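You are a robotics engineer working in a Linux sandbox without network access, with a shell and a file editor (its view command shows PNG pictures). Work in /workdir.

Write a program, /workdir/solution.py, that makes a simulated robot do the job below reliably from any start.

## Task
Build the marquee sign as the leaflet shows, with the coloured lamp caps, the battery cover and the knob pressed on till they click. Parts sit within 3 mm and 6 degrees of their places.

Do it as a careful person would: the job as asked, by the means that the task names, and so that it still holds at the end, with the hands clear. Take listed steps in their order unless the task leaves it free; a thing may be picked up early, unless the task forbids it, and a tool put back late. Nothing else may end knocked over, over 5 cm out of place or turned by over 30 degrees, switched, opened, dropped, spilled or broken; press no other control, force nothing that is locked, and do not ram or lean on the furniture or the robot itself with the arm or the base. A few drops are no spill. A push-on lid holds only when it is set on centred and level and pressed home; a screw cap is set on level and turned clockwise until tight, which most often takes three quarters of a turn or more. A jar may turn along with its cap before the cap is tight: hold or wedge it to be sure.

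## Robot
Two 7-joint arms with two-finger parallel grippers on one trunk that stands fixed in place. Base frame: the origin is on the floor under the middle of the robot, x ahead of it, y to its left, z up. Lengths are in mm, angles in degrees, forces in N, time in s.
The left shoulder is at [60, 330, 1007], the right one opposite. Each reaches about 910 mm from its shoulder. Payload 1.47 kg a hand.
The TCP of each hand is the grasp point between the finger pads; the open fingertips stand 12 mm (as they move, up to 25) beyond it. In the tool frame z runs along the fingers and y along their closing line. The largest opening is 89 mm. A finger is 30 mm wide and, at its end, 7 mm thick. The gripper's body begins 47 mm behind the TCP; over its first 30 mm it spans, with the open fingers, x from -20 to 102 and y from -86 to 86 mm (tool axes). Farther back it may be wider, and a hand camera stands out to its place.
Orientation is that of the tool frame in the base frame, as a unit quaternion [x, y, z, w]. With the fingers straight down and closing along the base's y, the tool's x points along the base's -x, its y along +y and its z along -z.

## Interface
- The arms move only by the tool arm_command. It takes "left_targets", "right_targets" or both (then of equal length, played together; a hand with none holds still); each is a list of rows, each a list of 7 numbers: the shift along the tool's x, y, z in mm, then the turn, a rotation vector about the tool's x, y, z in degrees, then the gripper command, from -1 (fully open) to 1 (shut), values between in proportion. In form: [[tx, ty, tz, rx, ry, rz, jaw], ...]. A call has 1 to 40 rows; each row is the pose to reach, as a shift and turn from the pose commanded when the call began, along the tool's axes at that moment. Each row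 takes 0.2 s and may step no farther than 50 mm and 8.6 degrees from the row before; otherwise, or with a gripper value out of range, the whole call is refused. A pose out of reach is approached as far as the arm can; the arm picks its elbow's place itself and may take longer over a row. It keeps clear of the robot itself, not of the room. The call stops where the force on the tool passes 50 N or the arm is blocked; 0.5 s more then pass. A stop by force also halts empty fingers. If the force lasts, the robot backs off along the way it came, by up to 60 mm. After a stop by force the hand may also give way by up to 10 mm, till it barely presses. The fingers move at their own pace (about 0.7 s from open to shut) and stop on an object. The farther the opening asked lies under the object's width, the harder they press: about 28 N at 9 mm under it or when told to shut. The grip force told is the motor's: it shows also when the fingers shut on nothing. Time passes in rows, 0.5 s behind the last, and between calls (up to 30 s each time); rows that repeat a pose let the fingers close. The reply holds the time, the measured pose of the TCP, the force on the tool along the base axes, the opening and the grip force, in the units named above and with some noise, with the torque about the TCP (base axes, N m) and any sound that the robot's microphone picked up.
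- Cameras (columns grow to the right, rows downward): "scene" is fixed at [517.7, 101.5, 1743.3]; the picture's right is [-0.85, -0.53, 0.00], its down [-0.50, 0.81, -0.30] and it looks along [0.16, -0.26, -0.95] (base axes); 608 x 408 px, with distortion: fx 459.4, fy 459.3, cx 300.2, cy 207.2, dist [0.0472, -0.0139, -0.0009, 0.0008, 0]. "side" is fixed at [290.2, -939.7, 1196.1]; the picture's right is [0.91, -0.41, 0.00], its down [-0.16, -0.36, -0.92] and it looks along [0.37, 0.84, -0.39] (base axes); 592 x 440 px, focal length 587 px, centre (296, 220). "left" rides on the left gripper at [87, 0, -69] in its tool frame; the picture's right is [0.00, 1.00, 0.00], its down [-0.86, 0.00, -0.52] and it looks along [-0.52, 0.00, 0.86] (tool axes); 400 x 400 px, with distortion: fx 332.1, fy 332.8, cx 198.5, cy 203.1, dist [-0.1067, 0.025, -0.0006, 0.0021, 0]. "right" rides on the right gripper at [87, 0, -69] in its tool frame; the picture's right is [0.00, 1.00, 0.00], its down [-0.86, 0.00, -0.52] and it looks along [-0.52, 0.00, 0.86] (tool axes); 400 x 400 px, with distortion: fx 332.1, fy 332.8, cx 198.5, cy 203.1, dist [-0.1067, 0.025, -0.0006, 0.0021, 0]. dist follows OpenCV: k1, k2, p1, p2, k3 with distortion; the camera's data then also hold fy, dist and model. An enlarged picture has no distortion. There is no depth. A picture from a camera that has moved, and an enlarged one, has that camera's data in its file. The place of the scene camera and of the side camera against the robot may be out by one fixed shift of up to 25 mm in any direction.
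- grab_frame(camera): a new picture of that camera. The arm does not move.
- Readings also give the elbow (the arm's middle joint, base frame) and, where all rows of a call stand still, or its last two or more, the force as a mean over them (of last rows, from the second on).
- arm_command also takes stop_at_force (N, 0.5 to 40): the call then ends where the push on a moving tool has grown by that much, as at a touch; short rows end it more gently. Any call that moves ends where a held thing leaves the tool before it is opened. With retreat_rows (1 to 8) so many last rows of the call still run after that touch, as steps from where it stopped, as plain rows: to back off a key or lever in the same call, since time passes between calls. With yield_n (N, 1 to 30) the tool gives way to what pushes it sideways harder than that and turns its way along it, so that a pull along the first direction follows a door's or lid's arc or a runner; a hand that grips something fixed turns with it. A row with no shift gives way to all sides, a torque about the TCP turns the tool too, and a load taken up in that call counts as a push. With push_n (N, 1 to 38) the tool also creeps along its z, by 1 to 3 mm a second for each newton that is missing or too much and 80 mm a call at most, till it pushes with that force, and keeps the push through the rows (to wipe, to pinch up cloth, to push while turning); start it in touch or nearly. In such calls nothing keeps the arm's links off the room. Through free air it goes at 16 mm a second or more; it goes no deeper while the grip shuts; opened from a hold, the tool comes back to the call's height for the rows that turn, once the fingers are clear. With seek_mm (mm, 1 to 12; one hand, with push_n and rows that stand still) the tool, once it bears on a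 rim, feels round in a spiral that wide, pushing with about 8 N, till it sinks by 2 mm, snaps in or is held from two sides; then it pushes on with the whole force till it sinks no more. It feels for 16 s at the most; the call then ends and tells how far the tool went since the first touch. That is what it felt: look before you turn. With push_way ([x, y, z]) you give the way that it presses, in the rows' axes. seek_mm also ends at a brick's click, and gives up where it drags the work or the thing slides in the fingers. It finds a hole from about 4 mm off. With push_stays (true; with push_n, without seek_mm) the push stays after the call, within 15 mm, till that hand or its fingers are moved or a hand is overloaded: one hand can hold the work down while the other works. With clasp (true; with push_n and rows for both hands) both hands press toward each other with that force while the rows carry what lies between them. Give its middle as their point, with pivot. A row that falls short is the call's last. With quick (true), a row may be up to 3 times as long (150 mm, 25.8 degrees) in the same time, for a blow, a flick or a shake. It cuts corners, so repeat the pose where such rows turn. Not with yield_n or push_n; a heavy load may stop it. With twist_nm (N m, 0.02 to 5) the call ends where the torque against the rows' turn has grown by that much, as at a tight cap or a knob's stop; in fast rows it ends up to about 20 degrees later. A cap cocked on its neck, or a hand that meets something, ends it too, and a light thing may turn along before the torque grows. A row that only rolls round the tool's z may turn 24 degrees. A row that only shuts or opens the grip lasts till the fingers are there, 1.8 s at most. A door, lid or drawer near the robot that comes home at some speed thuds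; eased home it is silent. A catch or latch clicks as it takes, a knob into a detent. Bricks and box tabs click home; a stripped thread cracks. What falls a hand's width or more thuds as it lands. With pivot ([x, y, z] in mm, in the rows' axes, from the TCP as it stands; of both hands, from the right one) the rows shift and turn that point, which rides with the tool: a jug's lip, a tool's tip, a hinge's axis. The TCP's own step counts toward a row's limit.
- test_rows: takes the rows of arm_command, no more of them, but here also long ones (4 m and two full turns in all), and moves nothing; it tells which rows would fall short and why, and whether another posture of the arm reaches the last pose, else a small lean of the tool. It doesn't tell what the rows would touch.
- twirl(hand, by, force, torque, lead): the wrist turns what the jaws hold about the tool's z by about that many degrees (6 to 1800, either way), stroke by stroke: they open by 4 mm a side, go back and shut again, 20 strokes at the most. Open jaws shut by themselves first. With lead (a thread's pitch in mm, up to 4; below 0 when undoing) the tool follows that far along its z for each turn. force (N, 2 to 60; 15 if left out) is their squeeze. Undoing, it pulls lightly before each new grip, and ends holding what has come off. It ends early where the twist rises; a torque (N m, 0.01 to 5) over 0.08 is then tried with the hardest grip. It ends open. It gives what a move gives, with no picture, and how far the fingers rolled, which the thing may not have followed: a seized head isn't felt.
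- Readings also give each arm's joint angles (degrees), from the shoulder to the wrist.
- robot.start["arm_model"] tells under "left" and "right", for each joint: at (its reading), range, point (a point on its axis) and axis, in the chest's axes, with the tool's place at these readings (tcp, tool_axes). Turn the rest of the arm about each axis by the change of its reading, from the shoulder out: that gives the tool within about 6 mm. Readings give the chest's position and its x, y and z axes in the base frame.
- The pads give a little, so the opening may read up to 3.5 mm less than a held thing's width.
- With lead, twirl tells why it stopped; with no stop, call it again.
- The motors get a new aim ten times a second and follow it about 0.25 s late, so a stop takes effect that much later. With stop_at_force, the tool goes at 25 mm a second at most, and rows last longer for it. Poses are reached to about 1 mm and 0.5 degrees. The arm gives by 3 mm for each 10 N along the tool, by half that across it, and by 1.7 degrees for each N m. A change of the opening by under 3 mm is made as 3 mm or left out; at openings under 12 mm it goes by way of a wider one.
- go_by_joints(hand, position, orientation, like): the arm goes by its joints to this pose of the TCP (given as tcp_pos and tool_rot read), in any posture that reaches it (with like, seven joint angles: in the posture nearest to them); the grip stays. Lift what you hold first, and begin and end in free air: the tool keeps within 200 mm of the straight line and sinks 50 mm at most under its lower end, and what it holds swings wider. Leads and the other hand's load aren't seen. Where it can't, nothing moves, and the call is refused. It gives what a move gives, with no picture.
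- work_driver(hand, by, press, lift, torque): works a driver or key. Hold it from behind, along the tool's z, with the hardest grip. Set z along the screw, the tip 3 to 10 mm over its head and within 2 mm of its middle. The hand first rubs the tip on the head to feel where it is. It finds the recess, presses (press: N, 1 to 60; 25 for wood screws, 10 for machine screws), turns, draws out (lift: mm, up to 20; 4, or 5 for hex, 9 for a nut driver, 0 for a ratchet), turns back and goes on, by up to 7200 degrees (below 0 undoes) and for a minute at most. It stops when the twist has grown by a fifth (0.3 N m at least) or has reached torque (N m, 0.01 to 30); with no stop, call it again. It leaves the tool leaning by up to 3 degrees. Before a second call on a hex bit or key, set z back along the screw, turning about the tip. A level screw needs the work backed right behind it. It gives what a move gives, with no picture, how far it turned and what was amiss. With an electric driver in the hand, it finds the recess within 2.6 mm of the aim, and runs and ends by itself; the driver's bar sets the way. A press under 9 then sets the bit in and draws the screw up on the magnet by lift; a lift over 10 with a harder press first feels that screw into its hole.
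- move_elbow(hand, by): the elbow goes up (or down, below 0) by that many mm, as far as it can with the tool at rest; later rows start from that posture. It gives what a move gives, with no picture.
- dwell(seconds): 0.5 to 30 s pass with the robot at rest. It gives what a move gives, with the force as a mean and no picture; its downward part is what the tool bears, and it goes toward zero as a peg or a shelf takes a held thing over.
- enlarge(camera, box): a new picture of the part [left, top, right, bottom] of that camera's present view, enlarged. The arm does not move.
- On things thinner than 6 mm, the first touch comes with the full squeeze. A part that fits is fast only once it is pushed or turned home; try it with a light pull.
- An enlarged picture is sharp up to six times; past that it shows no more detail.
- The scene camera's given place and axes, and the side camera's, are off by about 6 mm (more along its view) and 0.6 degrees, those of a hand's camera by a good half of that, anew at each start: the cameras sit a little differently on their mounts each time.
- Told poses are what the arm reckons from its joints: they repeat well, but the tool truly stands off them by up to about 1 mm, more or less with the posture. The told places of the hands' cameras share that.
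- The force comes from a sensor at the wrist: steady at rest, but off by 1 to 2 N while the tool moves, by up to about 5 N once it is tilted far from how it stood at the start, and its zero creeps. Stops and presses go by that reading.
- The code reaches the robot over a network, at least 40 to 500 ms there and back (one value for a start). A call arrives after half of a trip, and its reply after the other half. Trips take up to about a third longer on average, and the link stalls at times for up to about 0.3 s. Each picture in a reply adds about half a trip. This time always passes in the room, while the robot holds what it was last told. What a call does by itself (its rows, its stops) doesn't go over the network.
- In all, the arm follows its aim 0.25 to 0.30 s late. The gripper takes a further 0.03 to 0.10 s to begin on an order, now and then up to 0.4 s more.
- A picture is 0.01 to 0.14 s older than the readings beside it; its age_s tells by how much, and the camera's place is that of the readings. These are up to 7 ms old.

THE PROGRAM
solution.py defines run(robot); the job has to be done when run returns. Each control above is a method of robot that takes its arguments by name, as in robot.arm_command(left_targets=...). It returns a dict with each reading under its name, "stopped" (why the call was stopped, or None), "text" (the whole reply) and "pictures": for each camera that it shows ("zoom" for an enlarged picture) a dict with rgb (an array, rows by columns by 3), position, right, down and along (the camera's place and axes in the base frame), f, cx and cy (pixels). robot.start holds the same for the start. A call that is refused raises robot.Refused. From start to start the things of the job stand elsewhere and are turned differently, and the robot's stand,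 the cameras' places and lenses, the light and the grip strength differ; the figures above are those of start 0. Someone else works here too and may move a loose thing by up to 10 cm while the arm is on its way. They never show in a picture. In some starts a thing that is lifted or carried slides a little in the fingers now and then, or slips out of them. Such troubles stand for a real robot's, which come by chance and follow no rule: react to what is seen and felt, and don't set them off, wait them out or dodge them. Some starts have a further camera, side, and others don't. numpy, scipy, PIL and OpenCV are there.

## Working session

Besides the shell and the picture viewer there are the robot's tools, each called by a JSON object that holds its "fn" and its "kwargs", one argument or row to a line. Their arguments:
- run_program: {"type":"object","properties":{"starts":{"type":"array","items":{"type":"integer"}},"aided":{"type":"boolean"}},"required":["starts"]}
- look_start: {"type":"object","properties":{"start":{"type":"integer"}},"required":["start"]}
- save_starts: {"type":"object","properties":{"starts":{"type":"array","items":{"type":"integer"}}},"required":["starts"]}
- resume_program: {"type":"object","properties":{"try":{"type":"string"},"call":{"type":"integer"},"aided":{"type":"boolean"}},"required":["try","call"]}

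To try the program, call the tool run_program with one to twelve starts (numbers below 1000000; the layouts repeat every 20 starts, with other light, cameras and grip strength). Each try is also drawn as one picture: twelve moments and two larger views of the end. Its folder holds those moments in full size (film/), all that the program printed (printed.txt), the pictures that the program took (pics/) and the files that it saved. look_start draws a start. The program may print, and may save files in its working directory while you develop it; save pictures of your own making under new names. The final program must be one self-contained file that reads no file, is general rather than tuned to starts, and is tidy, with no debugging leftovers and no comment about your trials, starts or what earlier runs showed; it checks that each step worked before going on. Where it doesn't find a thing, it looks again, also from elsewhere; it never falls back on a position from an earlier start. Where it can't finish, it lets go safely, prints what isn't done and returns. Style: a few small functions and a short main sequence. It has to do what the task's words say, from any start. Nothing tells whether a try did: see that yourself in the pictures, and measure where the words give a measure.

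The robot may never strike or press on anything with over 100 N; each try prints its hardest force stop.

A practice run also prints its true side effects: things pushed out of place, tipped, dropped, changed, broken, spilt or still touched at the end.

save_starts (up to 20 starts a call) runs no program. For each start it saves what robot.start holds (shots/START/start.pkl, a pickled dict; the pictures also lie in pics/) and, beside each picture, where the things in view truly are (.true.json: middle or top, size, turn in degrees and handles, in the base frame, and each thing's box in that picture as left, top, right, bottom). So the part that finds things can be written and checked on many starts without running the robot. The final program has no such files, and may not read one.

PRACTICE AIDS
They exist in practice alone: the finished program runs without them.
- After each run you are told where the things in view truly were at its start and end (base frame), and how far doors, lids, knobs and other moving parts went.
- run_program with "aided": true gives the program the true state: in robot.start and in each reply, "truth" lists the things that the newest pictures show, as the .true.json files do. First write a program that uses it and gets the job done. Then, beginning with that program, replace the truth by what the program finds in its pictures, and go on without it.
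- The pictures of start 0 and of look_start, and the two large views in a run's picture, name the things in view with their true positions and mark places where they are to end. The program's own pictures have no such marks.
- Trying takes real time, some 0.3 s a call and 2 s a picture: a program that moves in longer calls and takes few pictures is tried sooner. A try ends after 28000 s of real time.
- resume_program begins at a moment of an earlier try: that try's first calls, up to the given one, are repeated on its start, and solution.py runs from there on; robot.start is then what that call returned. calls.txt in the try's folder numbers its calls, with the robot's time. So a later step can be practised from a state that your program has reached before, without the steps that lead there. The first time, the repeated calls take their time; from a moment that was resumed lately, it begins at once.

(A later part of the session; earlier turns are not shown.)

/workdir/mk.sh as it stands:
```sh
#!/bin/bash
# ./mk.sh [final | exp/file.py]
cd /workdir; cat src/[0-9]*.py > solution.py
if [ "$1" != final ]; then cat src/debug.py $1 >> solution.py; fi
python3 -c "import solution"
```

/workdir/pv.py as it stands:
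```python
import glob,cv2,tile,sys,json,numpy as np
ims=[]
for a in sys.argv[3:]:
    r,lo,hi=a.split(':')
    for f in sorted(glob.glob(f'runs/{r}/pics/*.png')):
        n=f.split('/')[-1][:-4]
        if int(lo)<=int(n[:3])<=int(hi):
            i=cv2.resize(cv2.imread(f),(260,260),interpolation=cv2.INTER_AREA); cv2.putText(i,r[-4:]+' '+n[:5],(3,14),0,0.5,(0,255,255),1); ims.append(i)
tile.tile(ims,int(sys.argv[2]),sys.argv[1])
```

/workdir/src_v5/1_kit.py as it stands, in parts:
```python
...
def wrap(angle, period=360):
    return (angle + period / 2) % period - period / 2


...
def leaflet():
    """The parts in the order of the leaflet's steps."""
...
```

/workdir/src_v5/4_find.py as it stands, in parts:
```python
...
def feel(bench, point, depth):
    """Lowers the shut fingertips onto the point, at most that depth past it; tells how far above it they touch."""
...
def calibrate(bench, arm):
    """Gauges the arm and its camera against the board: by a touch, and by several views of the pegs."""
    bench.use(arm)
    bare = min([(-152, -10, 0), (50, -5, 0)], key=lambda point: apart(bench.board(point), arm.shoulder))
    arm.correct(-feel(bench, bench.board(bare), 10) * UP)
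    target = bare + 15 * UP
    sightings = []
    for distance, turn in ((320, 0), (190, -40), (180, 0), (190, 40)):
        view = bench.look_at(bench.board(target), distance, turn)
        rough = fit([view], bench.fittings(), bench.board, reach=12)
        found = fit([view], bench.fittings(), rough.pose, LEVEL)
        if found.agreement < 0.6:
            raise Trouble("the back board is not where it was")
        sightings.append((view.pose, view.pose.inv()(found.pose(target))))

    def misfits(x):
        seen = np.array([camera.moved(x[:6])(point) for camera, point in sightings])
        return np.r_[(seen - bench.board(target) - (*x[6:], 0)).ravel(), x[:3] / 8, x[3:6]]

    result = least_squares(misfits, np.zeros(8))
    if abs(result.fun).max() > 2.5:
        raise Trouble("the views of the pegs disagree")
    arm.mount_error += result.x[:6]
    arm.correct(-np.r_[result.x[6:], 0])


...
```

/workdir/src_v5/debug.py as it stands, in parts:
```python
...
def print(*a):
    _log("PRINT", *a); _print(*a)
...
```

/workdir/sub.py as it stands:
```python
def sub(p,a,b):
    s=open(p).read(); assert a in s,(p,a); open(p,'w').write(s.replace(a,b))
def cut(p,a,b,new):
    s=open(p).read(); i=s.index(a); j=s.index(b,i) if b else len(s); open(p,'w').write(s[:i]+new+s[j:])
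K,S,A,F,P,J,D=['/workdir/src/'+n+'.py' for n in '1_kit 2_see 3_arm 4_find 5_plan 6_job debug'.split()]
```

View /workdir/v/a.jpg

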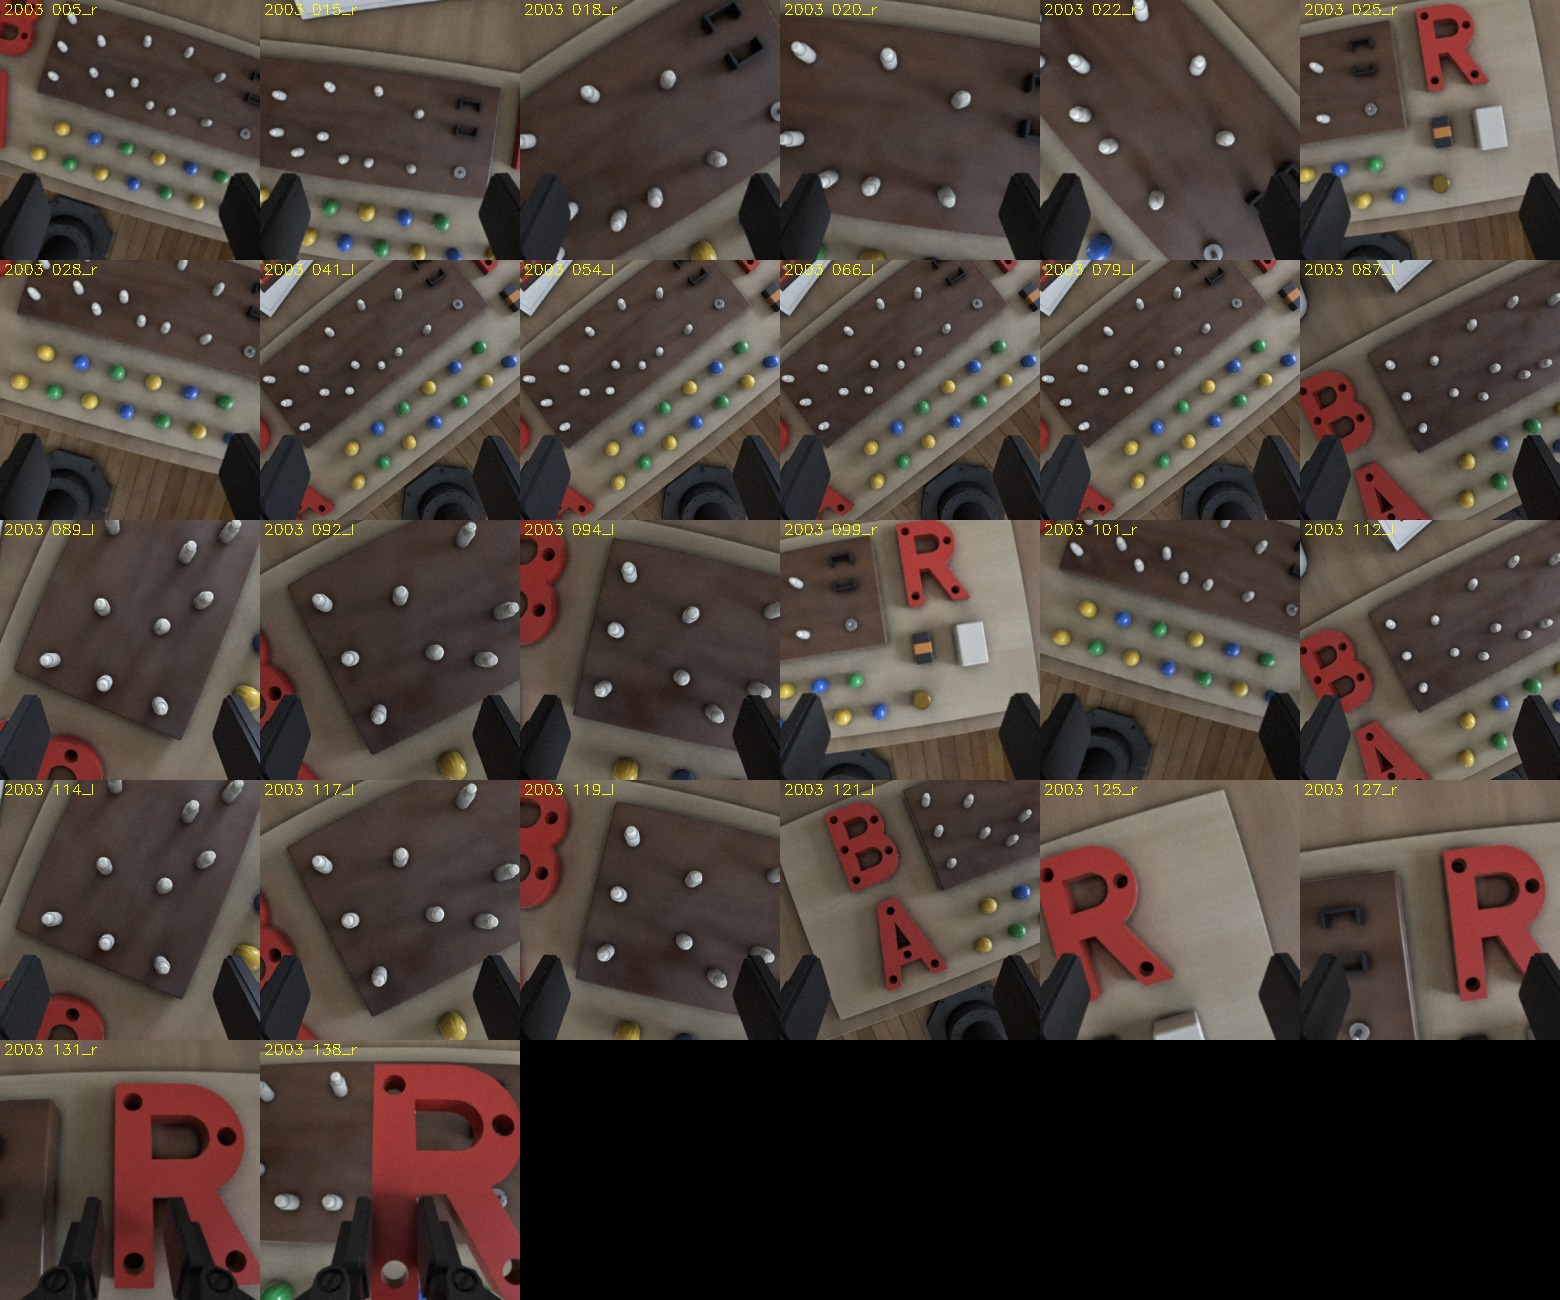

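View /workdir/v/b.jpg

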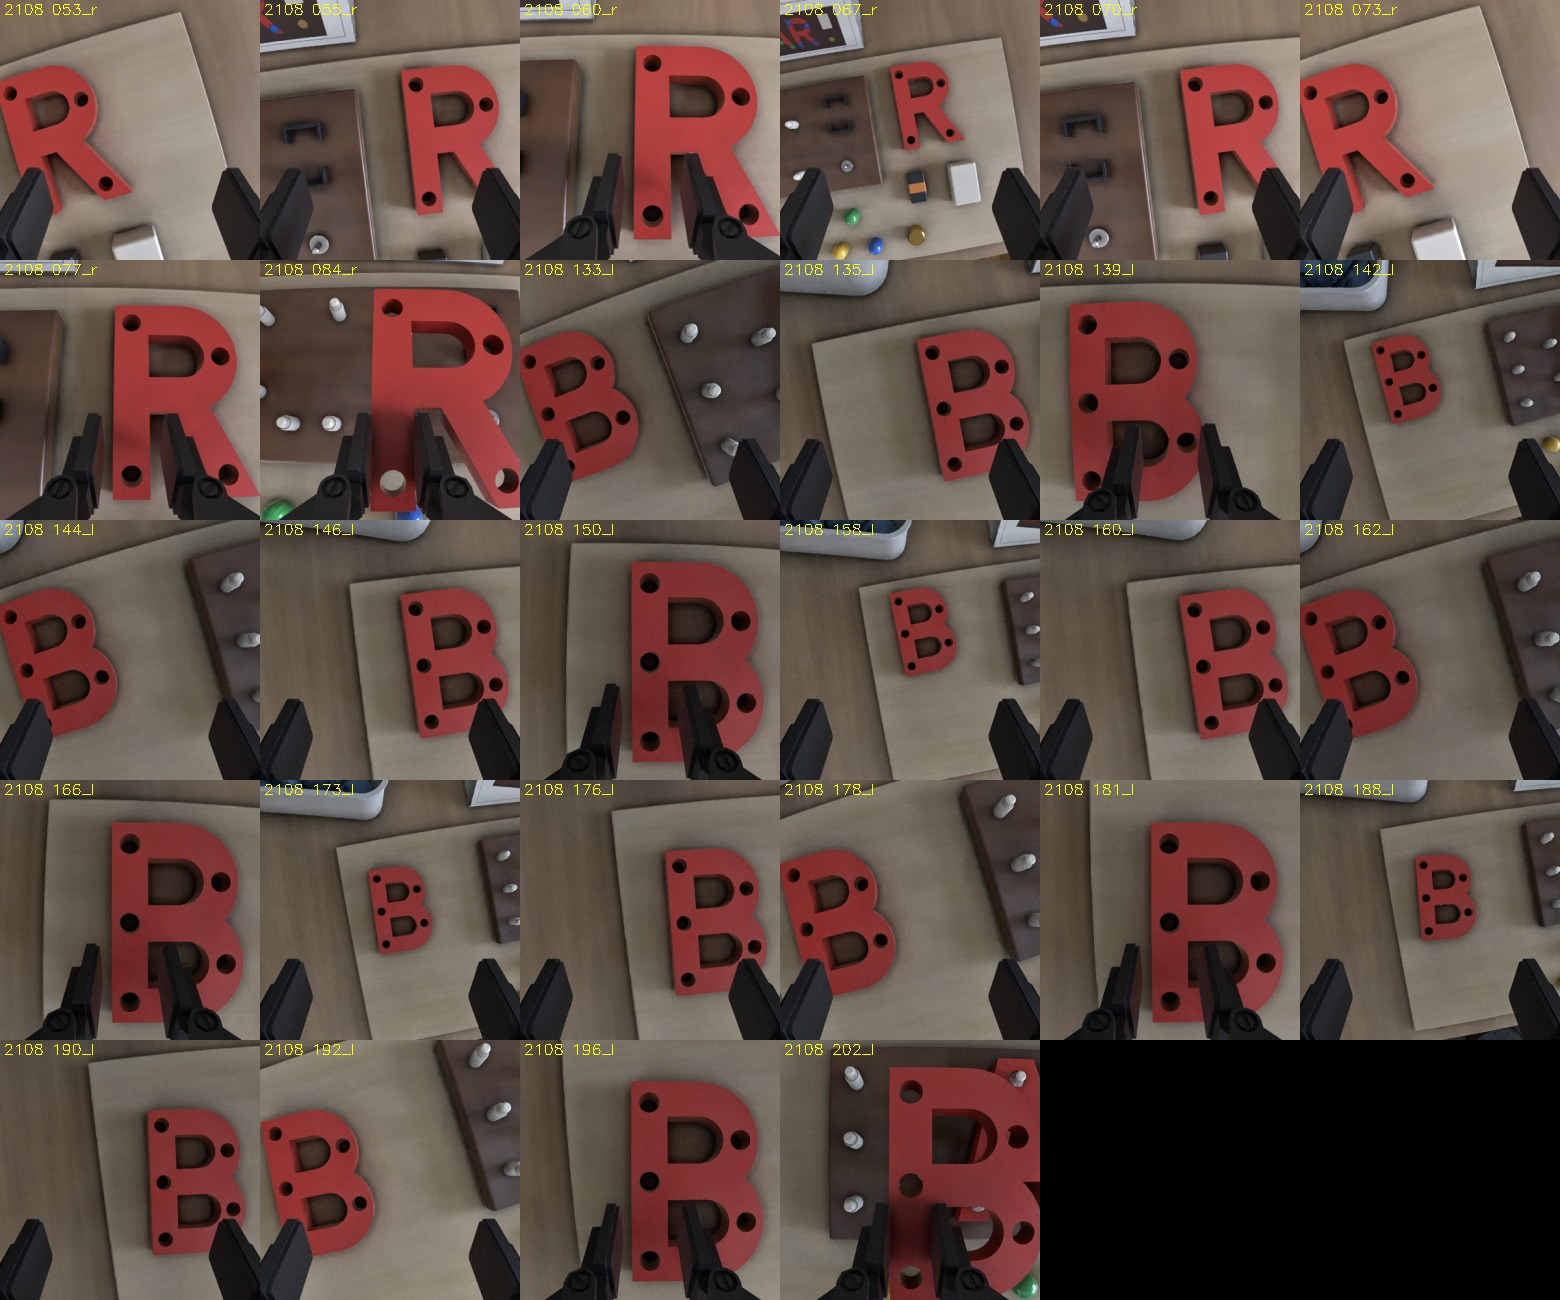

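```bash
cd /workdir; sed -n 1,12p runs/025_start2003/calls.txt | awk '{printf "%s:%s:%s ",$1,$2,substr($4,1,4)}'; echo; sed -n 20,29p runs/025_start2003/calls.txt | awk '{printf "%s:%s:%s ",$1,$2,substr($4,1,4)}'; echo; echo; sed -n '40,62p;105,175p' runs/025_start2108/calls.txt | awk '{printf "%s:%s:%s ",$1,$2,substr($4,1,4)}'; echo; for f in runs/0{19,20,23}_*/log.txt; do echo $(echo $f | cut -c6-18) $(grep -m2 " feel [-0-9]" $f | awk '{print $NF}'); done
cat > solution.py <<'E'
def run(robot):
    s = robot.start
    print({k: s.get(k) for k in ("stopped", "heard", "left_tcp_pos", "left_contact_force", "left_grip_width", "left_grasp_force", "right_tcp_pos", "right_grip_width", "right_grasp_force")})
E
```

```text
1:3.2:go_b 2:6.5:go_b 3:9.1:arm_ 4:9.2:grab 5:11.7:arm_ 6:13.3:arm_ 7:14.6:arm_ 8:15.6:arm_ 9:19.1:arm_ 10:20.5:arm_ 11:22.3:arm_ 12:22.4:grab 
20:31.7:grab 21:36.7:arm_ 22:36.7:grab 23:41.6:go_b 24:45.9:arm_ 25:47.5:arm_ 26:48.9:arm_ 27:52.2:arm_ 28:53.0:go_b 29:54.6:arm_ 

40:76.3:arm_ 41:76.6:grab 42:78.4:arm_ 43:78.6:grab 44:85.5:arm_ 45:88.4:arm_ 46:88.6:grab 47:89.9:arm_ 48:91.8:arm_ 49:93.2:arm_ 50:94.7:arm_ 51:96.8:arm_ 52:97.0:grab 53:101.7:arm_ 54:101.9:grab 55:103.9:arm_ 56:104.1:grab 57:111.8:arm_ 58:114.7:arm_ 59:114.9:grab 60:116.2:arm_ 61:118.1:arm_ 62:119.5:arm_ 105:196.8:arm_ 106:197.0:grab 107:199.0:arm_ 108:199.2:grab 109:202.3:arm_ 110:205.1:arm_ 111:205.3:grab 112:206.9:arm_ 113:208.9:arm_ 114:209.1:grab 115:213.1:arm_ 116:213.3:grab 117:215.3:arm_ 118:215.5:grab 119:219.5:arm_ 120:222.3:arm_ 121:222.5:grab 122:223.8:arm_ 123:225.7:arm_ 124:227.2:arm_ 125:228.7:arm_ 126:229.8:arm_ 127:231.8:arm_ 128:232.0:grab 129:235.8:arm_ 130:236.0:grab 131:237.8:arm_ 132:238.1:grab 133:242.7:arm_ 134:245.5:arm_ 135:245.7:grab 136:246.9:arm_ 137:248.1:arm_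 138:250.0:arm_ 139:251.4:arm_ 140:253.3:arm_ 141:255.2:arm_ 142:255.4:grab 143:259.4:arm_ 144:259.6:grab 145:261.6:arm_ 146:261.8:grab 147:265.8:arm_ 148:268.6:arm_ 149:268.8:grab 150:270.0:arm_ 151:272.0:arm_ 152:273.3:arm_ 153:275.1:arm_ 154:277.3:arm_ 155:277.4:grab 156:281.3:arm_ 157:281.5:grab 158:283.5:arm_ 159:283.7:grab 160:287.8:arm_ 161:290.6:arm_ 162:290.8:grab 163:292.0:arm_ 164:294.0:arm_ 165:295.3:arm_ 166:297.0:arm_ 167:299.6:arm_ 168:299.8:grab 169:301.9:arm_ 170:303.0:arm_ 171:307.3:arm_ 172:308.6:arm_ 173:310.0:arm_ 174:311.6:arm_ 175:313.3:arm_ 
019_start105/ -6.9 -7.4
019_start17/l 3.4 2.8
019_start18/l 3.3 4.0
019_start19/l 0.7 -0.3
019_start213/ 0.7 1.0
019_start322/ -6.0 -5.9
020_start1053 0.2 0.9
020_start401/ -2.6 -3.2
020_start438/ 1.7 -0.7
020_start519/ -3.0 -2.5
020_start604/ 2.7 2.4
020_start711/ -5.8 -5.4
020_start826/ -5.8 -5.9
020_start940/ -2.5 -3.9
023_start1102 -0.4 -0.5
023_start1207 -10.2 -10.6
023_start1314 -4.2 -4.2
023_start1416 -0.1 1.3
023_start213/ 0.7 1.1
023_start826/ -5.6 -5.8
023_start940/ -2.6 -4.2
```

{"fn": "resume_program", "kwargs": {
  "try": "025_start2003",
  "call": 27
}}

```text
start 2003: the program ran to its end; ended at 52 s after 0 calls; force stops 0; side effects: marquee sign is still touched; picture: runs/026_start2003/film.png
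truly, at the start (base frame, mm): walnut back board middle [763.0, -180.0, 766.0], turned -90.0 degrees; letter b middle [795.0, 119.0, 752.0], turned -90.0 degrees; letter a middle [627.0, 120.0, 752.0], turned -90.0 degrees; letter r middle [795.0, -484.0, 752.0], turned -90.0 degrees; battery pack middle [660.0, -445.0, 753.0], turned -90.0 degrees; yellow lamp cap middle [571.0, 0.0, 756.0], turned -90.0 degrees; yellow lamp cap middle [571.0, -300.0, 756.0], turned -90.0 degrees; yellow lamp cap middle [627.0, -210.0, 756.0], turned -90.0 degrees; yellow lamp cap middle [571.0, -120.0, 756.0], turned -90.0 degrees; yellow lamp cap middle [627.0, -30.0, 756.0], turned -90.0 degrees; green lamp cap middle [627.0, -330.0, 756.0], turned -90.0 degrees; green lamp cap middle [571.0, -240.0, 756.0], turned -90.0 degrees; green lamp cap middle [627.0, -150.0, 756.0], turned -90.0 degrees; green lamp cap middle [571.0, -60.0, 756.0], turned -90.0 degrees; blue lamp cap middle [571.0, -360.0, 756.0], turned -90.0 degrees; blue lamp cap middle [627.0, -270.0, 756.0], turned -90.0 degrees
truly, at the end (base frame, mm): walnut back board middle [763.0, -180.0, 766.0], turned -90.0 degrees; letter b middle [795.0, 119.0, 752.0], turned -90.0 degrees; letter a middle [627.0, 120.0, 752.0], turned -90.0 degrees; letter r middle [795.0, -484.0, 752.0], turned -90.0 degrees; battery pack middle [660.0, -445.0, 753.0], turned -90.0 degrees; yellow lamp cap middle [571.0, 0.0, 756.0], turned -90.0 degrees; yellow lamp cap middle [571.0, -300.0, 756.0], turned -90.0 degrees; yellow lamp cap middle [627.0, -210.0, 756.0], turned -90.0 degrees; yellow lamp cap middle [571.0, -120.0, 756.0], turned -90.0 degrees; yellow lamp cap middle [627.0, -30.0, 756.0], turned -90.0 degrees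; green lamp cap middle [627.0, -330.0, 756.0], turned -90.0 degrees; green lamp cap middle [571.0, -240.0, 756.0], turned -90.0 degrees; green lamp cap middle [627.0, -150.0, 756.0], turned -90.0 degrees; green lamp cap middle [571.0, -60.0, 756.0], turned -90.0 degrees; blue lamp cap middle [571.0, -360.0, 756.0], turned -90.0 degrees; blue lamp cap middle [627.0, -270.0, 756.0], turned -90.0 degrees
{'stopped': None, 'heard': None, 'left_tcp_pos': [755.9, -30.6, 792.1], 'left_contact_force': [0.3, -0.2, 2.2], 'left_grip_width': 0.0, 'left_grasp_force': 21.9, 'right_tcp_pos': [500.1, -442.5, 1024.8], 'right_grip_width': 88.8, 'right_grasp_force': 0.0}
```

{"fn": "resume_program", "kwargs": {
  "try": "025_start2108",
  "call": 49
}}

```text
start 2108: the program ran to its end; ended at 93 s after 0 calls; force stops 0; side effects: ms letter r is still touched; picture: runs/027_start2108/film.png
truly, at the start (base frame, mm): walnut back board middle [763.0, -180.0, 766.0], turned -90.0 degrees; letter b middle [795.0, 119.0, 752.0], turned -90.0 degrees; letter a middle [627.0, 120.0, 752.0], turned -90.0 degrees; letter r middle [795.0, -484.0, 752.0], turned -90.0 degrees; battery pack middle [660.0, -445.0, 753.0], turned -90.0 degrees; yellow lamp cap middle [571.0, 0.0, 756.0], turned -90.0 degrees; yellow lamp cap middle [571.0, -300.0, 756.0], turned -90.0 degrees; yellow lamp cap middle [627.0, -210.0, 756.0], turned -90.0 degrees; yellow lamp cap middle [571.0, -120.0, 756.0], turned -90.0 degrees; yellow lamp cap middle [627.0, -30.0, 756.0], turned -90.0 degrees; green lamp cap middle [627.0, -330.0, 756.0], turned -90.0 degrees; green lamp cap middle [571.0, -240.0, 756.0], turned -90.0 degrees; green lamp cap middle [627.0, -150.0, 756.0],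 turned -90.0 degrees; green lamp cap middle [571.0, -60.0, 756.0], turned -90.0 degrees; blue lamp cap middle [571.0, -360.0, 756.0], turned -90.0 degrees; blue lamp cap middle [627.0, -270.0, 756.0], turned -90.0 degrees
truly, at the end (base frame, mm): walnut back board middle [763.0, -180.0, 766.0], turned -90.0 degrees; letter b middle [795.0, 119.0, 752.0], turned -90.0 degrees; letter a middle [627.0, 120.0, 752.0], turned -90.0 degrees; letter r middle [795.0, -483.0, 752.0], turned -90.0 degrees; battery pack middle [660.0, -445.0, 753.0], turned -90.0 degrees; yellow lamp cap middle [571.0, 0.0, 756.0], turned -90.0 degrees; yellow lamp cap middle [571.0, -300.0, 756.0], turned -90.0 degrees; yellow lamp cap middle [627.0, -210.0, 756.0], turned -90.0 degrees; yellow lamp cap middle [571.0, -120.0, 756.0], turned -90.0 degrees; yellow lamp cap middle [627.0, -30.0, 756.0], turned -90.0 degrees; green lamp cap middle [627.0, -330.0, 756.0], turned -90.0 degrees; green lamp cap middle [571.0, -240.0, 756.0], turned -90.0 degrees; green lamp cap middle [627.0, -150.0, 756.0], turned -90.0 degrees; green lamp cap middle [571.0, -60.0, 756.0], turned -90.0 degrees; blue lamp cap middle [571.0, -360.0, 756.0], turned -90.0 degrees; blue lamp cap middle [627.0, -270.0, 756.0], turned -90.0 degrees
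{'stopped': None, 'heard': None, 'left_tcp_pos': [500.4, 440.8, 1015.4], 'left_contact_force': [-0.4, -0.8, -0.1], 'left_grip_width': 88.9, 'left_grasp_force': 0.1, 'right_tcp_pos': [752.6, -446.6, 773.8], 'right_grip_width': 24.1, 'right_grasp_force': 27.9}
```

{"fn": "resume_program", "kwargs": {
  "try": "025_start2108",
  "call": 50
}}

```text
start 2108: the program ran to its end; ended at 95 s after 0 calls; force stops 0; side effects: ms letter r is still touched; picture: runs/028_start2108/film.png
truly, at the start (base frame, mm): walnut back board middle [763.0, -180.0, 766.0], turned -90.0 degrees; letter b middle [795.0, 119.0, 752.0], turned -90.0 degrees; letter a middle [627.0, 120.0, 752.0], turned -90.0 degrees; letter r middle [795.0, -484.0, 752.0], turned -90.0 degrees; battery pack middle [660.0, -445.0, 753.0], turned -90.0 degrees; yellow lamp cap middle [571.0, 0.0, 756.0], turned -90.0 degrees; yellow lamp cap middle [571.0, -300.0, 756.0], turned -90.0 degrees; yellow lamp cap middle [627.0, -210.0, 756.0], turned -90.0 degrees; yellow lamp cap middle [571.0, -120.0, 756.0], turned -90.0 degrees; yellow lamp cap middle [627.0, -30.0, 756.0], turned -90.0 degrees; green lamp cap middle [627.0, -330.0, 756.0], turned -90.0 degrees; green lamp cap middle [571.0, -240.0, 756.0], turned -90.0 degrees; green lamp cap middle [627.0, -150.0, 756.0], turned -90.0 degrees; green lamp cap middle [571.0, -60.0, 756.0], turned -90.0 degrees; blue lamp cap middle [571.0, -360.0, 756.0], turned -90.0 degrees; blue lamp cap middle [627.0, -270.0, 756.0], turned -90.0 degrees
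truly, at the end (base frame, mm): walnut back board middle [763.0, -180.0, 766.0], turned -90.0 degrees; letter b middle [795.0, 119.0, 752.0], turned -90.0 degrees; letter a middle [627.0, 120.0, 752.0], turned -90.0 degrees; letter r middle [795.0, -483.0, 826.0], turned -90.0 degrees; battery pack middle [660.0, -445.0, 753.0], turned -90.0 degrees; yellow lamp cap middle [571.0, 0.0, 756.0], turned -90.0 degrees; yellow lamp cap middle [571.0, -300.0, 756.0], turned -90.0 degrees; yellow lamp cap middle [627.0, -210.0, 756.0], turned -90.0 degrees; yellow lamp cap middle [571.0, -120.0, 756.0], turned -90.0 degrees; yellow lamp cap middle [627.0, -30.0, 756.0], turned -90.0 degrees; green lamp cap middle [627.0, -330.0, 756.0], turned -90.0 degrees; green lamp cap middle [571.0, -240.0, 756.0], turned -90.0 degrees; green lamp cap middle [627.0, -150.0, 756.0], turned -90.0 degrees; green lamp cap middle [571.0, -60.0, 756.0], turned -90.0 degrees; blue lamp cap middle [571.0, -360.0, 756.0], turned -90.0 degrees; blue lamp cap middle [627.0, -270.0, 756.0], turned -90.0 degrees
{'stopped': None, 'heard': None, 'left_tcp_pos': [500.5, 440.8, 1015.4], 'left_contact_force': [-0.1, -0.5, -0.3], 'left_grip_width': 88.9, 'left_grasp_force': 0.0, 'right_tcp_pos': [752.5, -446.6, 847.9], 'right_grip_width': 24.1, 'right_grasp_force': 28.2}
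```

{"fn": "resume_program", "kwargs": {
  "try": "025_start2108",
  "call": 140
}}

```text
start 2108: the program ran to its end; ended at 250 s after 0 calls; force stops 0; side effects: ms letter b is still touched; picture: runs/029_start2108/film.png
truly, at the start (base frame, mm): walnut back board middle [763.0, -180.0, 766.0], turned -90.0 degrees; letter b middle [795.0, 119.0, 752.0], turned -90.0 degrees; letter a middle [627.0, 120.0, 752.0], turned -90.0 degrees; letter r middle [795.0, -484.0, 752.0], turned -90.0 degrees; battery pack middle [660.0, -445.0, 753.0], turned -90.0 degrees; yellow lamp cap middle [571.0, 0.0, 756.0], turned -90.0 degrees; yellow lamp cap middle [571.0, -300.0, 756.0], turned -90.0 degrees; yellow lamp cap middle [627.0, -210.0, 756.0], turned -90.0 degrees; yellow lamp cap middle [571.0, -120.0, 756.0], turned -90.0 degrees; yellow lamp cap middle [627.0, -30.0, 756.0], turned -90.0 degrees; green lamp cap middle [627.0, -330.0, 756.0], turned -90.0 degrees; green lamp cap middle [571.0, -240.0, 756.0], turned -90.0 degrees; green lamp cap middle [627.0, -150.0, 756.0], turned -90.0 degrees; green lamp cap middle [571.0, -60.0, 756.0], turned -90.0 degrees; blue lamp cap middle [571.0, -360.0, 756.0], turned -90.0 degrees; blue lamp cap middle [627.0, -270.0, 756.0], turned -90.0 degrees
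truly, at the end (base frame, mm): walnut back board middle [763.0, -180.0, 766.0], turned -90.0 degrees; letter b middle [795.0, 175.0, 823.0], turned -83.0 degrees; letter a middle [764.0, -132.0, 772.0], turned -90.0 degrees; letter r middle [757.0, -240.0, 797.0], turned -90.0 degrees; battery pack middle [660.0, -445.0, 753.0], turned -90.0 degrees; yellow lamp cap middle [571.0, 0.0, 756.0], turned -90.0 degrees; yellow lamp cap middle [571.0, -300.0, 756.0], turned -90.0 degrees; yellow lamp cap middle [627.0, -210.0, 756.0], turned -90.0 degrees; yellow lamp cap middle [571.0, -120.0, 756.0], turned -90.0 degrees; yellow lamp cap middle [627.0, -30.0, 756.0], turned -90.0 degrees; green lamp cap middle [627.0, -330.0, 756.0], turned -90.0 degrees; green lamp cap middle [571.0, -240.0, 756.0], turned -90.0 degrees; green lamp cap middle [627.0, -150.0, 756.0], turned -90.0 degrees; green lamp cap middle [571.0, -60.0, 756.0], turned -90.0 degrees; blue lamp cap middle [571.0, -360.0, 756.0], turned -90.0 degrees; blue lamp cap middle [627.0, -270.0, 756.0], turned -90.0 degrees
{'stopped': None, 'heard': None, 'left_tcp_pos': [757.5, 203.1, 857.5], 'left_contact_force': [-0.5, -0.6, -0.9], 'left_grip_width': 24.5, 'left_grasp_force': 28.0, 'right_tcp_pos': [500.1, -440.2, 1016.7], 'right_grip_width': 88.9, 'right_grasp_force': 0.1}
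```

```bash
cd /workdir && ./mk.sh final
```

```text
(no output)
```

```bash
cd /workdir && python3 - <<'E'
from sub import *
sub(F,"feel(bench, bench.board(bare), 10)","feel(bench, bench.board(bare), 30)")
import glob
for st in (2209,2310,2412,2605,2711,2918):
    print(st,' '.join(f.split('/')[-1][:-4].replace('_right','R').replace('_left','L').replace('_zoom','z') for f in sorted(glob.glob(f'runs/025_start{st}/pics/*.png'))[15:]))
E
./mk.sh final; python3 pv.py v/a.jpg 7 025_start2817:589:630 025_start2515:210:221 025_start3019:152:163 025_start3104:552:576 025_start2003:513:523
```

```text
2209 048L 052R 055R 059R 063R 066R 068R 072R 081R 094R 096R 103L 111L 125L 127L 130L 137L 150z 152z 155L 163L 182z 184z 187L 194L 215z 217z 220L 227L 247z 249z 253L 259L 276z 278z 282L 288L 305z 307z 313R 321R 340z 342z 346R 352R 370z 372z 375R 381R 400z 402z 406R 412R 429z 431z 434R 440R 458z 460z 463R 469R 486z 488z 491R 497R 514z 516z 519R 525R 544z 546z 549R 555R 567z 569z 572R 578R 595z 597z 600R 606R 625R 627R
2310 048L 052R 054R 058R 066R 084R 086R 093L 100L 117L 120L 123L 130L 146z 148z 152L 159L 178z 181z 184L 191L 207z 209z 212L 219L 238z 240z 244L 250L 267z 269z 273L 279L 296z 298z 304R 310R 328z 330z 333R 340R 359z 361z 364R 370R 389z 391z 394R 401R 422z 424z 427R 433R 454z 456z 459R 466R 483z 485z 488R 496R 512z 514z 517R 525R 541R 543R 545R 547z 549z 553R 559R 584z 586z 589R 595R 621z 623z 626R 632R 653R 655R
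2412 050L 054R 056R 060R 068R 082R 084R 091L 098L 112L 114L 118L 121L 124L 126L 129L 136L 149z 151z 154L 161L 181z 183z 186L 193L 213z 215z 218L 225L 242z 244z 247L 254L 270z 272z 275L 282L 306z 308z 314R 321R 343z 345z 349R 355R 373z 375z 378R 384R 404z 406z 409R 416R 433z 436z 439R 445R 464z 466z 469R 476R 496z 498z 501R 507R 524z 526z 529R 535R 552z 554z 557R 563R 585z 587z 590R 597R 617R 619z 621z 625R 631R 647R 649R
2605 051L 055R 057R 061R 068R 083R 085R 092L 099L 112L 114L 118L 124L 137z 140z 143L 151L 175z 177z 181L 187L 209z 211z 215L 221L 242z 244z 247L 254L 271z 273z 276L 283L 300z 302z 307R 314R 331z 333z 336R 342R 357z 359z 362R 369R 385z 388z 391R 397R 414z 416z 419R 425R 446z 448z 451R 458R 473z 475z 478R 485R 501z 503z 507R 513R 528z 530z 533R 540R 554z 556z 559R 566R 582R 584z 586z 589R 596R 618R 620R
2711 048L 052R 054R 058R 066R 082R 084R 091L 100L 113L 115L 119L 126L 138z 141z 144L 151L 173z 175z 179L 186L 207z 209z 213L 219L 239z 241z 244L 250L 270z 272z 275L 282L 303z 305z 310R 318R 336z 338z 341R 347R 369z 371z 374R 380R 399z 401z 404R 411R 429z 431z 435R 441R 461z 463z 466R 472R 488z 490z 493R 499R 517z 519z 522R 528R 545z 547z 550R 556R 577z 579z 582R 588R 605z 607z 610R 616R 633R 635R
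2918 047L 051R 053R 057R 064R 079R 081R 088L 098L 111L 113L 117L 124L 136z 138z 142L 149L 173z 175z 179L 185L 202z 204z 207L 214L 234z 236z 240L 246L 264z 266z 270L 276L 296z 298z 304R 310R 329z 331z 335R 341R 360z 362z 365R 371R 388z 390z 393R 400R 420z 422z 425R 432R 447z 449z 452R 458R 475z 477z 480R 486R 504z 506z 509R 516R 530z 532z 535R 541R 559z 561z 564R 571R 586z 588z 591R 598R 614R 616R
```

View /workdir/v/a.jpg

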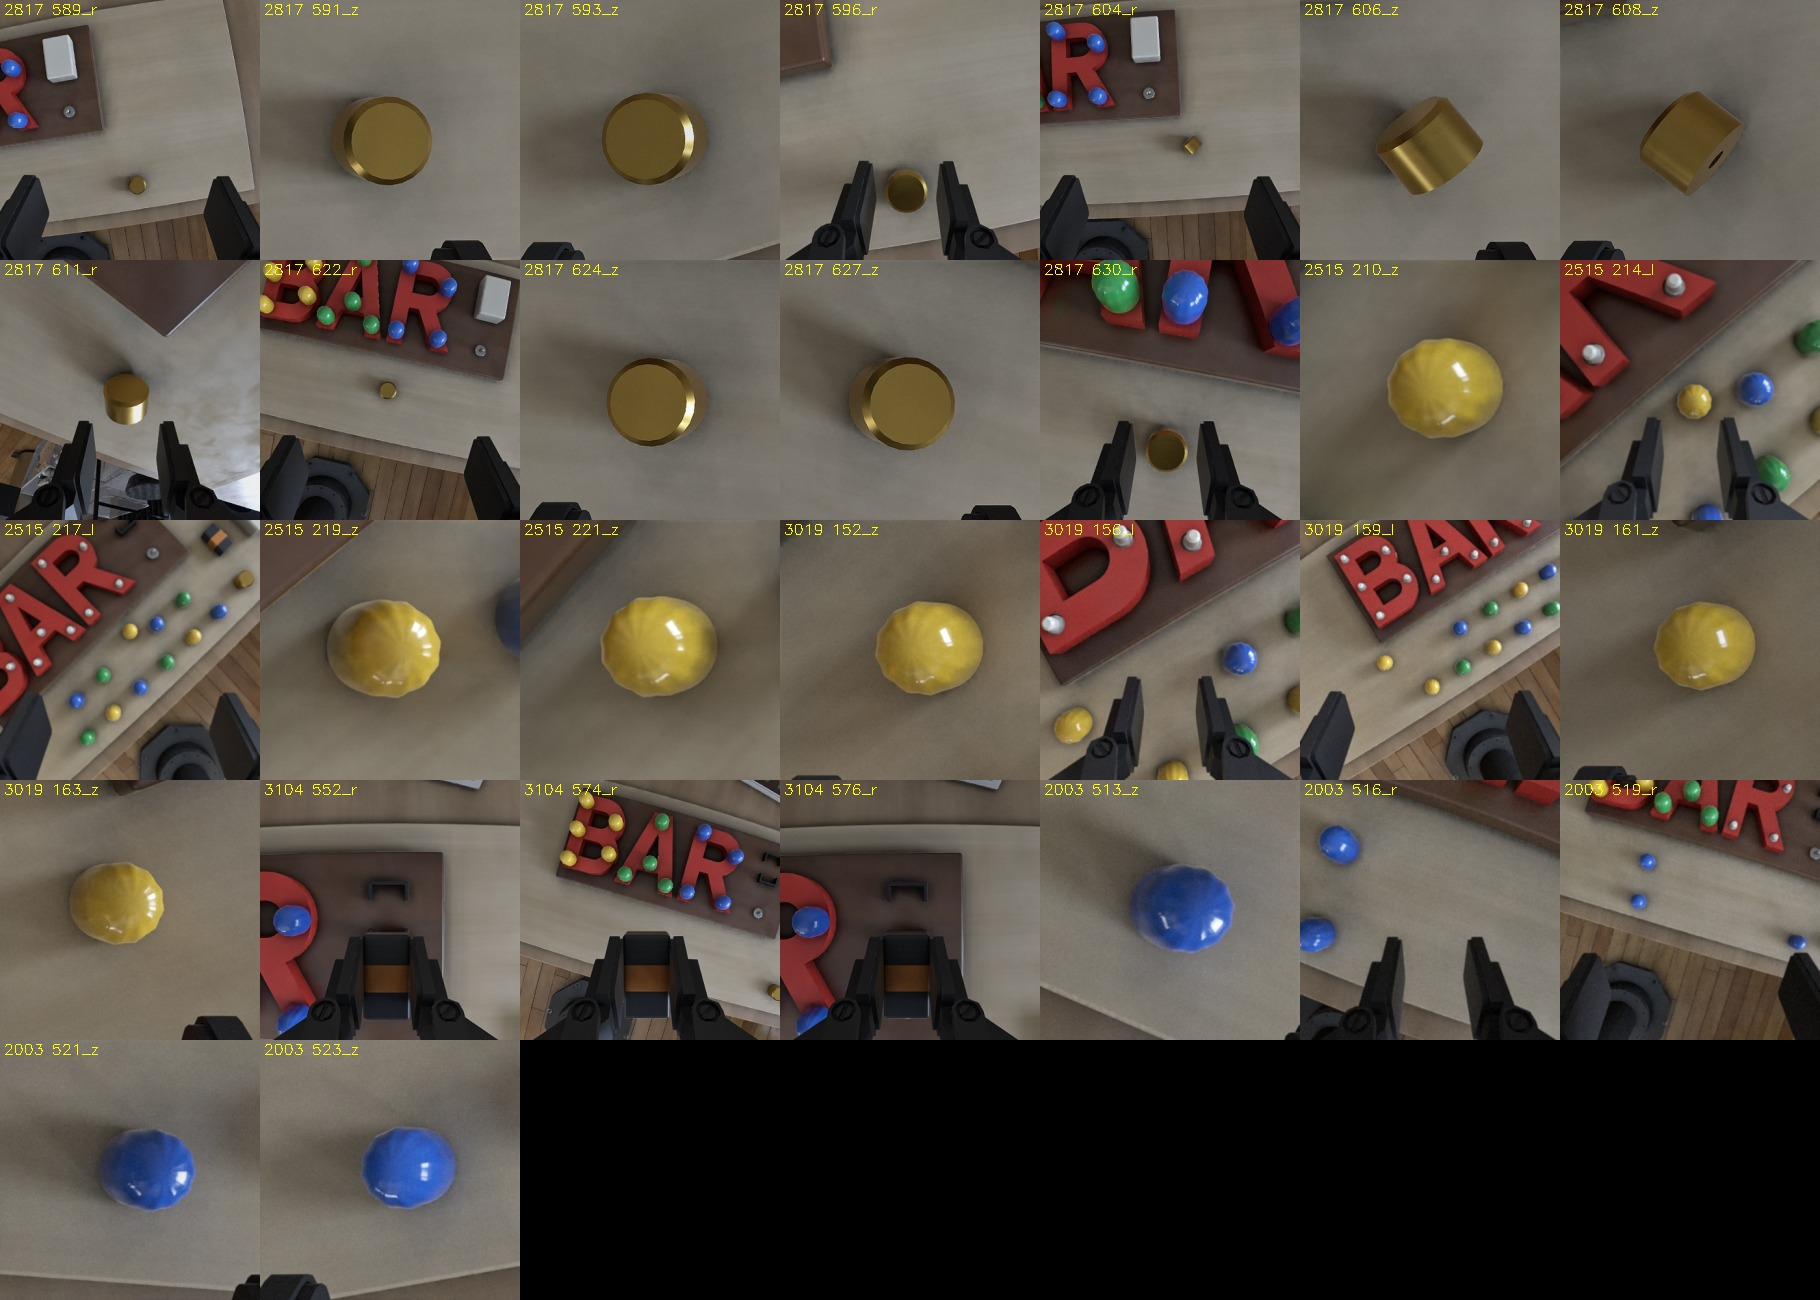

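```bash
cd /workdir && cat > t21.py <<'E'
from dev import *
import re
P=leaflet()
for r in sorted(sum((glob.glob(f'runs/{a}_*') for a in sys.argv[2:]),[])):
    i=0
    for l in open(r+'/log.txt'):
        a=re.findall(r'\[([^\]]*)\]',l)
        if 'fit align' in l and 'board' not in l: T=[];d=np.array(eval(a[2])); ag=re.search(r'ag (\S+)',l)[1]; yh=float(re.search(r'yaw (\S+)',l)[1])
        if 'fit align board' in l: yb=float(re.search(r'yaw (\S+)',l)[1])
        if 'fit pick' in l: dp=np.array(eval(a[2])); yp=float(re.search(r'yaw (\S+)',l)[1])
        if 'touch set_down' in l: T.append((np.array(eval(a[1])),np.array(eval(a[2])),float(re.search(r'above aim (\S+)',l)[1])-4))
        if 'released' in l: rel=np.array(eval(a[1]))
        if ' DONE ' in l:
            if P[i].name==sys.argv[1]: print(r[5:].ljust(14),'pick d',dp[:2],'hold d',d[:2],ag,'yaw',round(wrap(yp,180)%180-90,1),round(yb+90,1),'rel-first',(rel-T[0][0])[:2].round(1),'F',T[-1][1][:2],[round(t[2],1) for t in T])
            i+=1
E
python3 t21.py "battery pack" 020 022 023
```

```text
020_start1053  pick d [0.1 0.1] hold d [0.5 0.1] 0.90 yaw -0.3 -0.1 rel-first [-0.8  0.2] F [-0.4  1.5] [10.6, 1.5]
020_start401   pick d [-0.1 -0.3] hold d [ 1.  -0.2] 0.90 yaw 0.0 0.6 rel-first [0.4 0. ] F [ 0.8 -0.4] [10.9, 0.5]
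020_start438   pick d [ 0. -0.] hold d [ 0.6 -0. ] 0.96 yaw -0.3 0.2 rel-first [0. 0.] F [0.6 1.1] [0.9]
020_start519   pick d [-0.3  0.2] hold d [-0.2  0.1] 0.96 yaw -1.0 -0.4 rel-first [-0.1  0.4] F [-1.   0.3] [11.1, 2.5]
020_start604   pick d [0.1 0.1] hold d [1.1 0. ] 0.88 yaw -0.6 0.4 rel-first [0. 0.] F [-1.3 -0.8] [0.9]
020_start711   pick d [-0.1 -0.5] hold d [ 0.2 -0.6] 0.86 yaw 0.5 0.7 rel-first [0. 0.] F [-0.5  0.8] [1.2]
020_start826   pick d [-0.3 -0.1] hold d [ 0.3 -0.2] 0.92 yaw -0.5 0.5 rel-first [0.3 0. ] F [-0.8  1.3] [10.8, 10.8, 1.4]
020_start940   pick d [-0.3  0.3] hold d [-0.2 -0.6] 0.86 yaw -0.5 0.0 rel-first [-0.2 -0.1] F [-0.6 -0.4] [11.5, 11.5, 11.4, 2.6]
022_start1053  pick d [-0.1 -0.2] hold d [1. 0.] 0.98 yaw -0.1 -0.1 rel-first [0. 0.] F [-0.4  1.4] [1.1]
022_start213   pick d [-0.2  0.2] hold d [1.4 0.8] 0.92 yaw -0.6 -0.3 rel-first [-0.6  0. ] F [0.  1.7] [11.2, 11.0, 11.0, 7.1, 1.1]
022_start401   pick d [0.  0.1] hold d [ 1.4 -0.5] 0.88 yaw -0.2 0.2 rel-first [-0.3  0.1] F [-0.5 -0.9] [11.1, 11.2, 2.3]
022_start604   pick d [-0.1  0. ] hold d [1.8 0. ] 0.82 yaw -0.3 -0.1 rel-first [0. 0.] F [-1.4 -1.1] [1.5]
022_start826   pick d [-0.4  0.3] hold d [0.8 0. ] 0.95 yaw -1.0 0.0 rel-first [ 0.7 -0.5] F [-1.6  1.2] [1.5]
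022_start940   pick d [-0.  -0.6] hold d [-0.6 -1.1] 0.83 yaw -0.3 -0.1 rel-first [-0.6  0.2] F [-0.7 -0.2] [11.3, 11.3, 11.6, 2.5]
023_start1102  pick d [ 0.1 -0.3] hold d [-0.3  0.2] 0.92 yaw -0.4 -0.1 rel-first [-0.3  0.3] F [0.8 0.6] [11.2, 3.0]
023_start1207  pick d [-0.3 -1.1] hold d [-0.1 -0.6] 0.90 yaw -0.1 0.2 rel-first [0. 0.] F [-0.9  0.3] [1.8]
023_start1314  pick d [ 0.1 -0. ] hold d [ 0.8 -0.3] 0.84 yaw -0.5 0.1 rel-first [-0.5 -0.5] F [ 0.  -0.8] [11.3, 1.6]
023_start1416  pick d [-0.3  0.1] hold d [1.2 0.2] 0.94 yaw 0.0 0.4 rel-first [-0.3  0.4] F [-0.3  0.1] [10.6, 10.7, 1.6]
023_start213   pick d [0.  0.2] hold d [0.6 0.7] 0.92 yaw -1.0 -0.2 rel-first [-0.2  0.5] F [-0.6 -0.4] [11.2, 11.0, 2.6]
023_start826   pick d [-0.2  0.4] hold d [0.4 0. ] 0.93 yaw -0.5 0.0 rel-first [ 0.3 -0.3] F [-1.6  1.1] [10.9, 1.1]
023_start940   pick d [-0.  -0.1] hold d [-0.5 -1.3] 0.86 yaw -0.5 -0.1 rel-first [-0.4 -0.1] F [-1.2 -0.4] [11.1, 10.9, 10.9, 2.8]
```

```bash
cd /workdir && ./mk.sh final && diff final_candidate.txt solution.py; awk 'length>120' solution.py; rm -rf src_v6; cp -r src src_v6; md5sum solution.py
```

```text
782c782
<     arm.correct(-feel(bench, bench.board(bare), 10) * UP)
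---
>     arm.correct(-feel(bench, bench.board(bare), 30) * UP)
24b470ba6680b2a25e8c60f4c79627e4  solution.py
```

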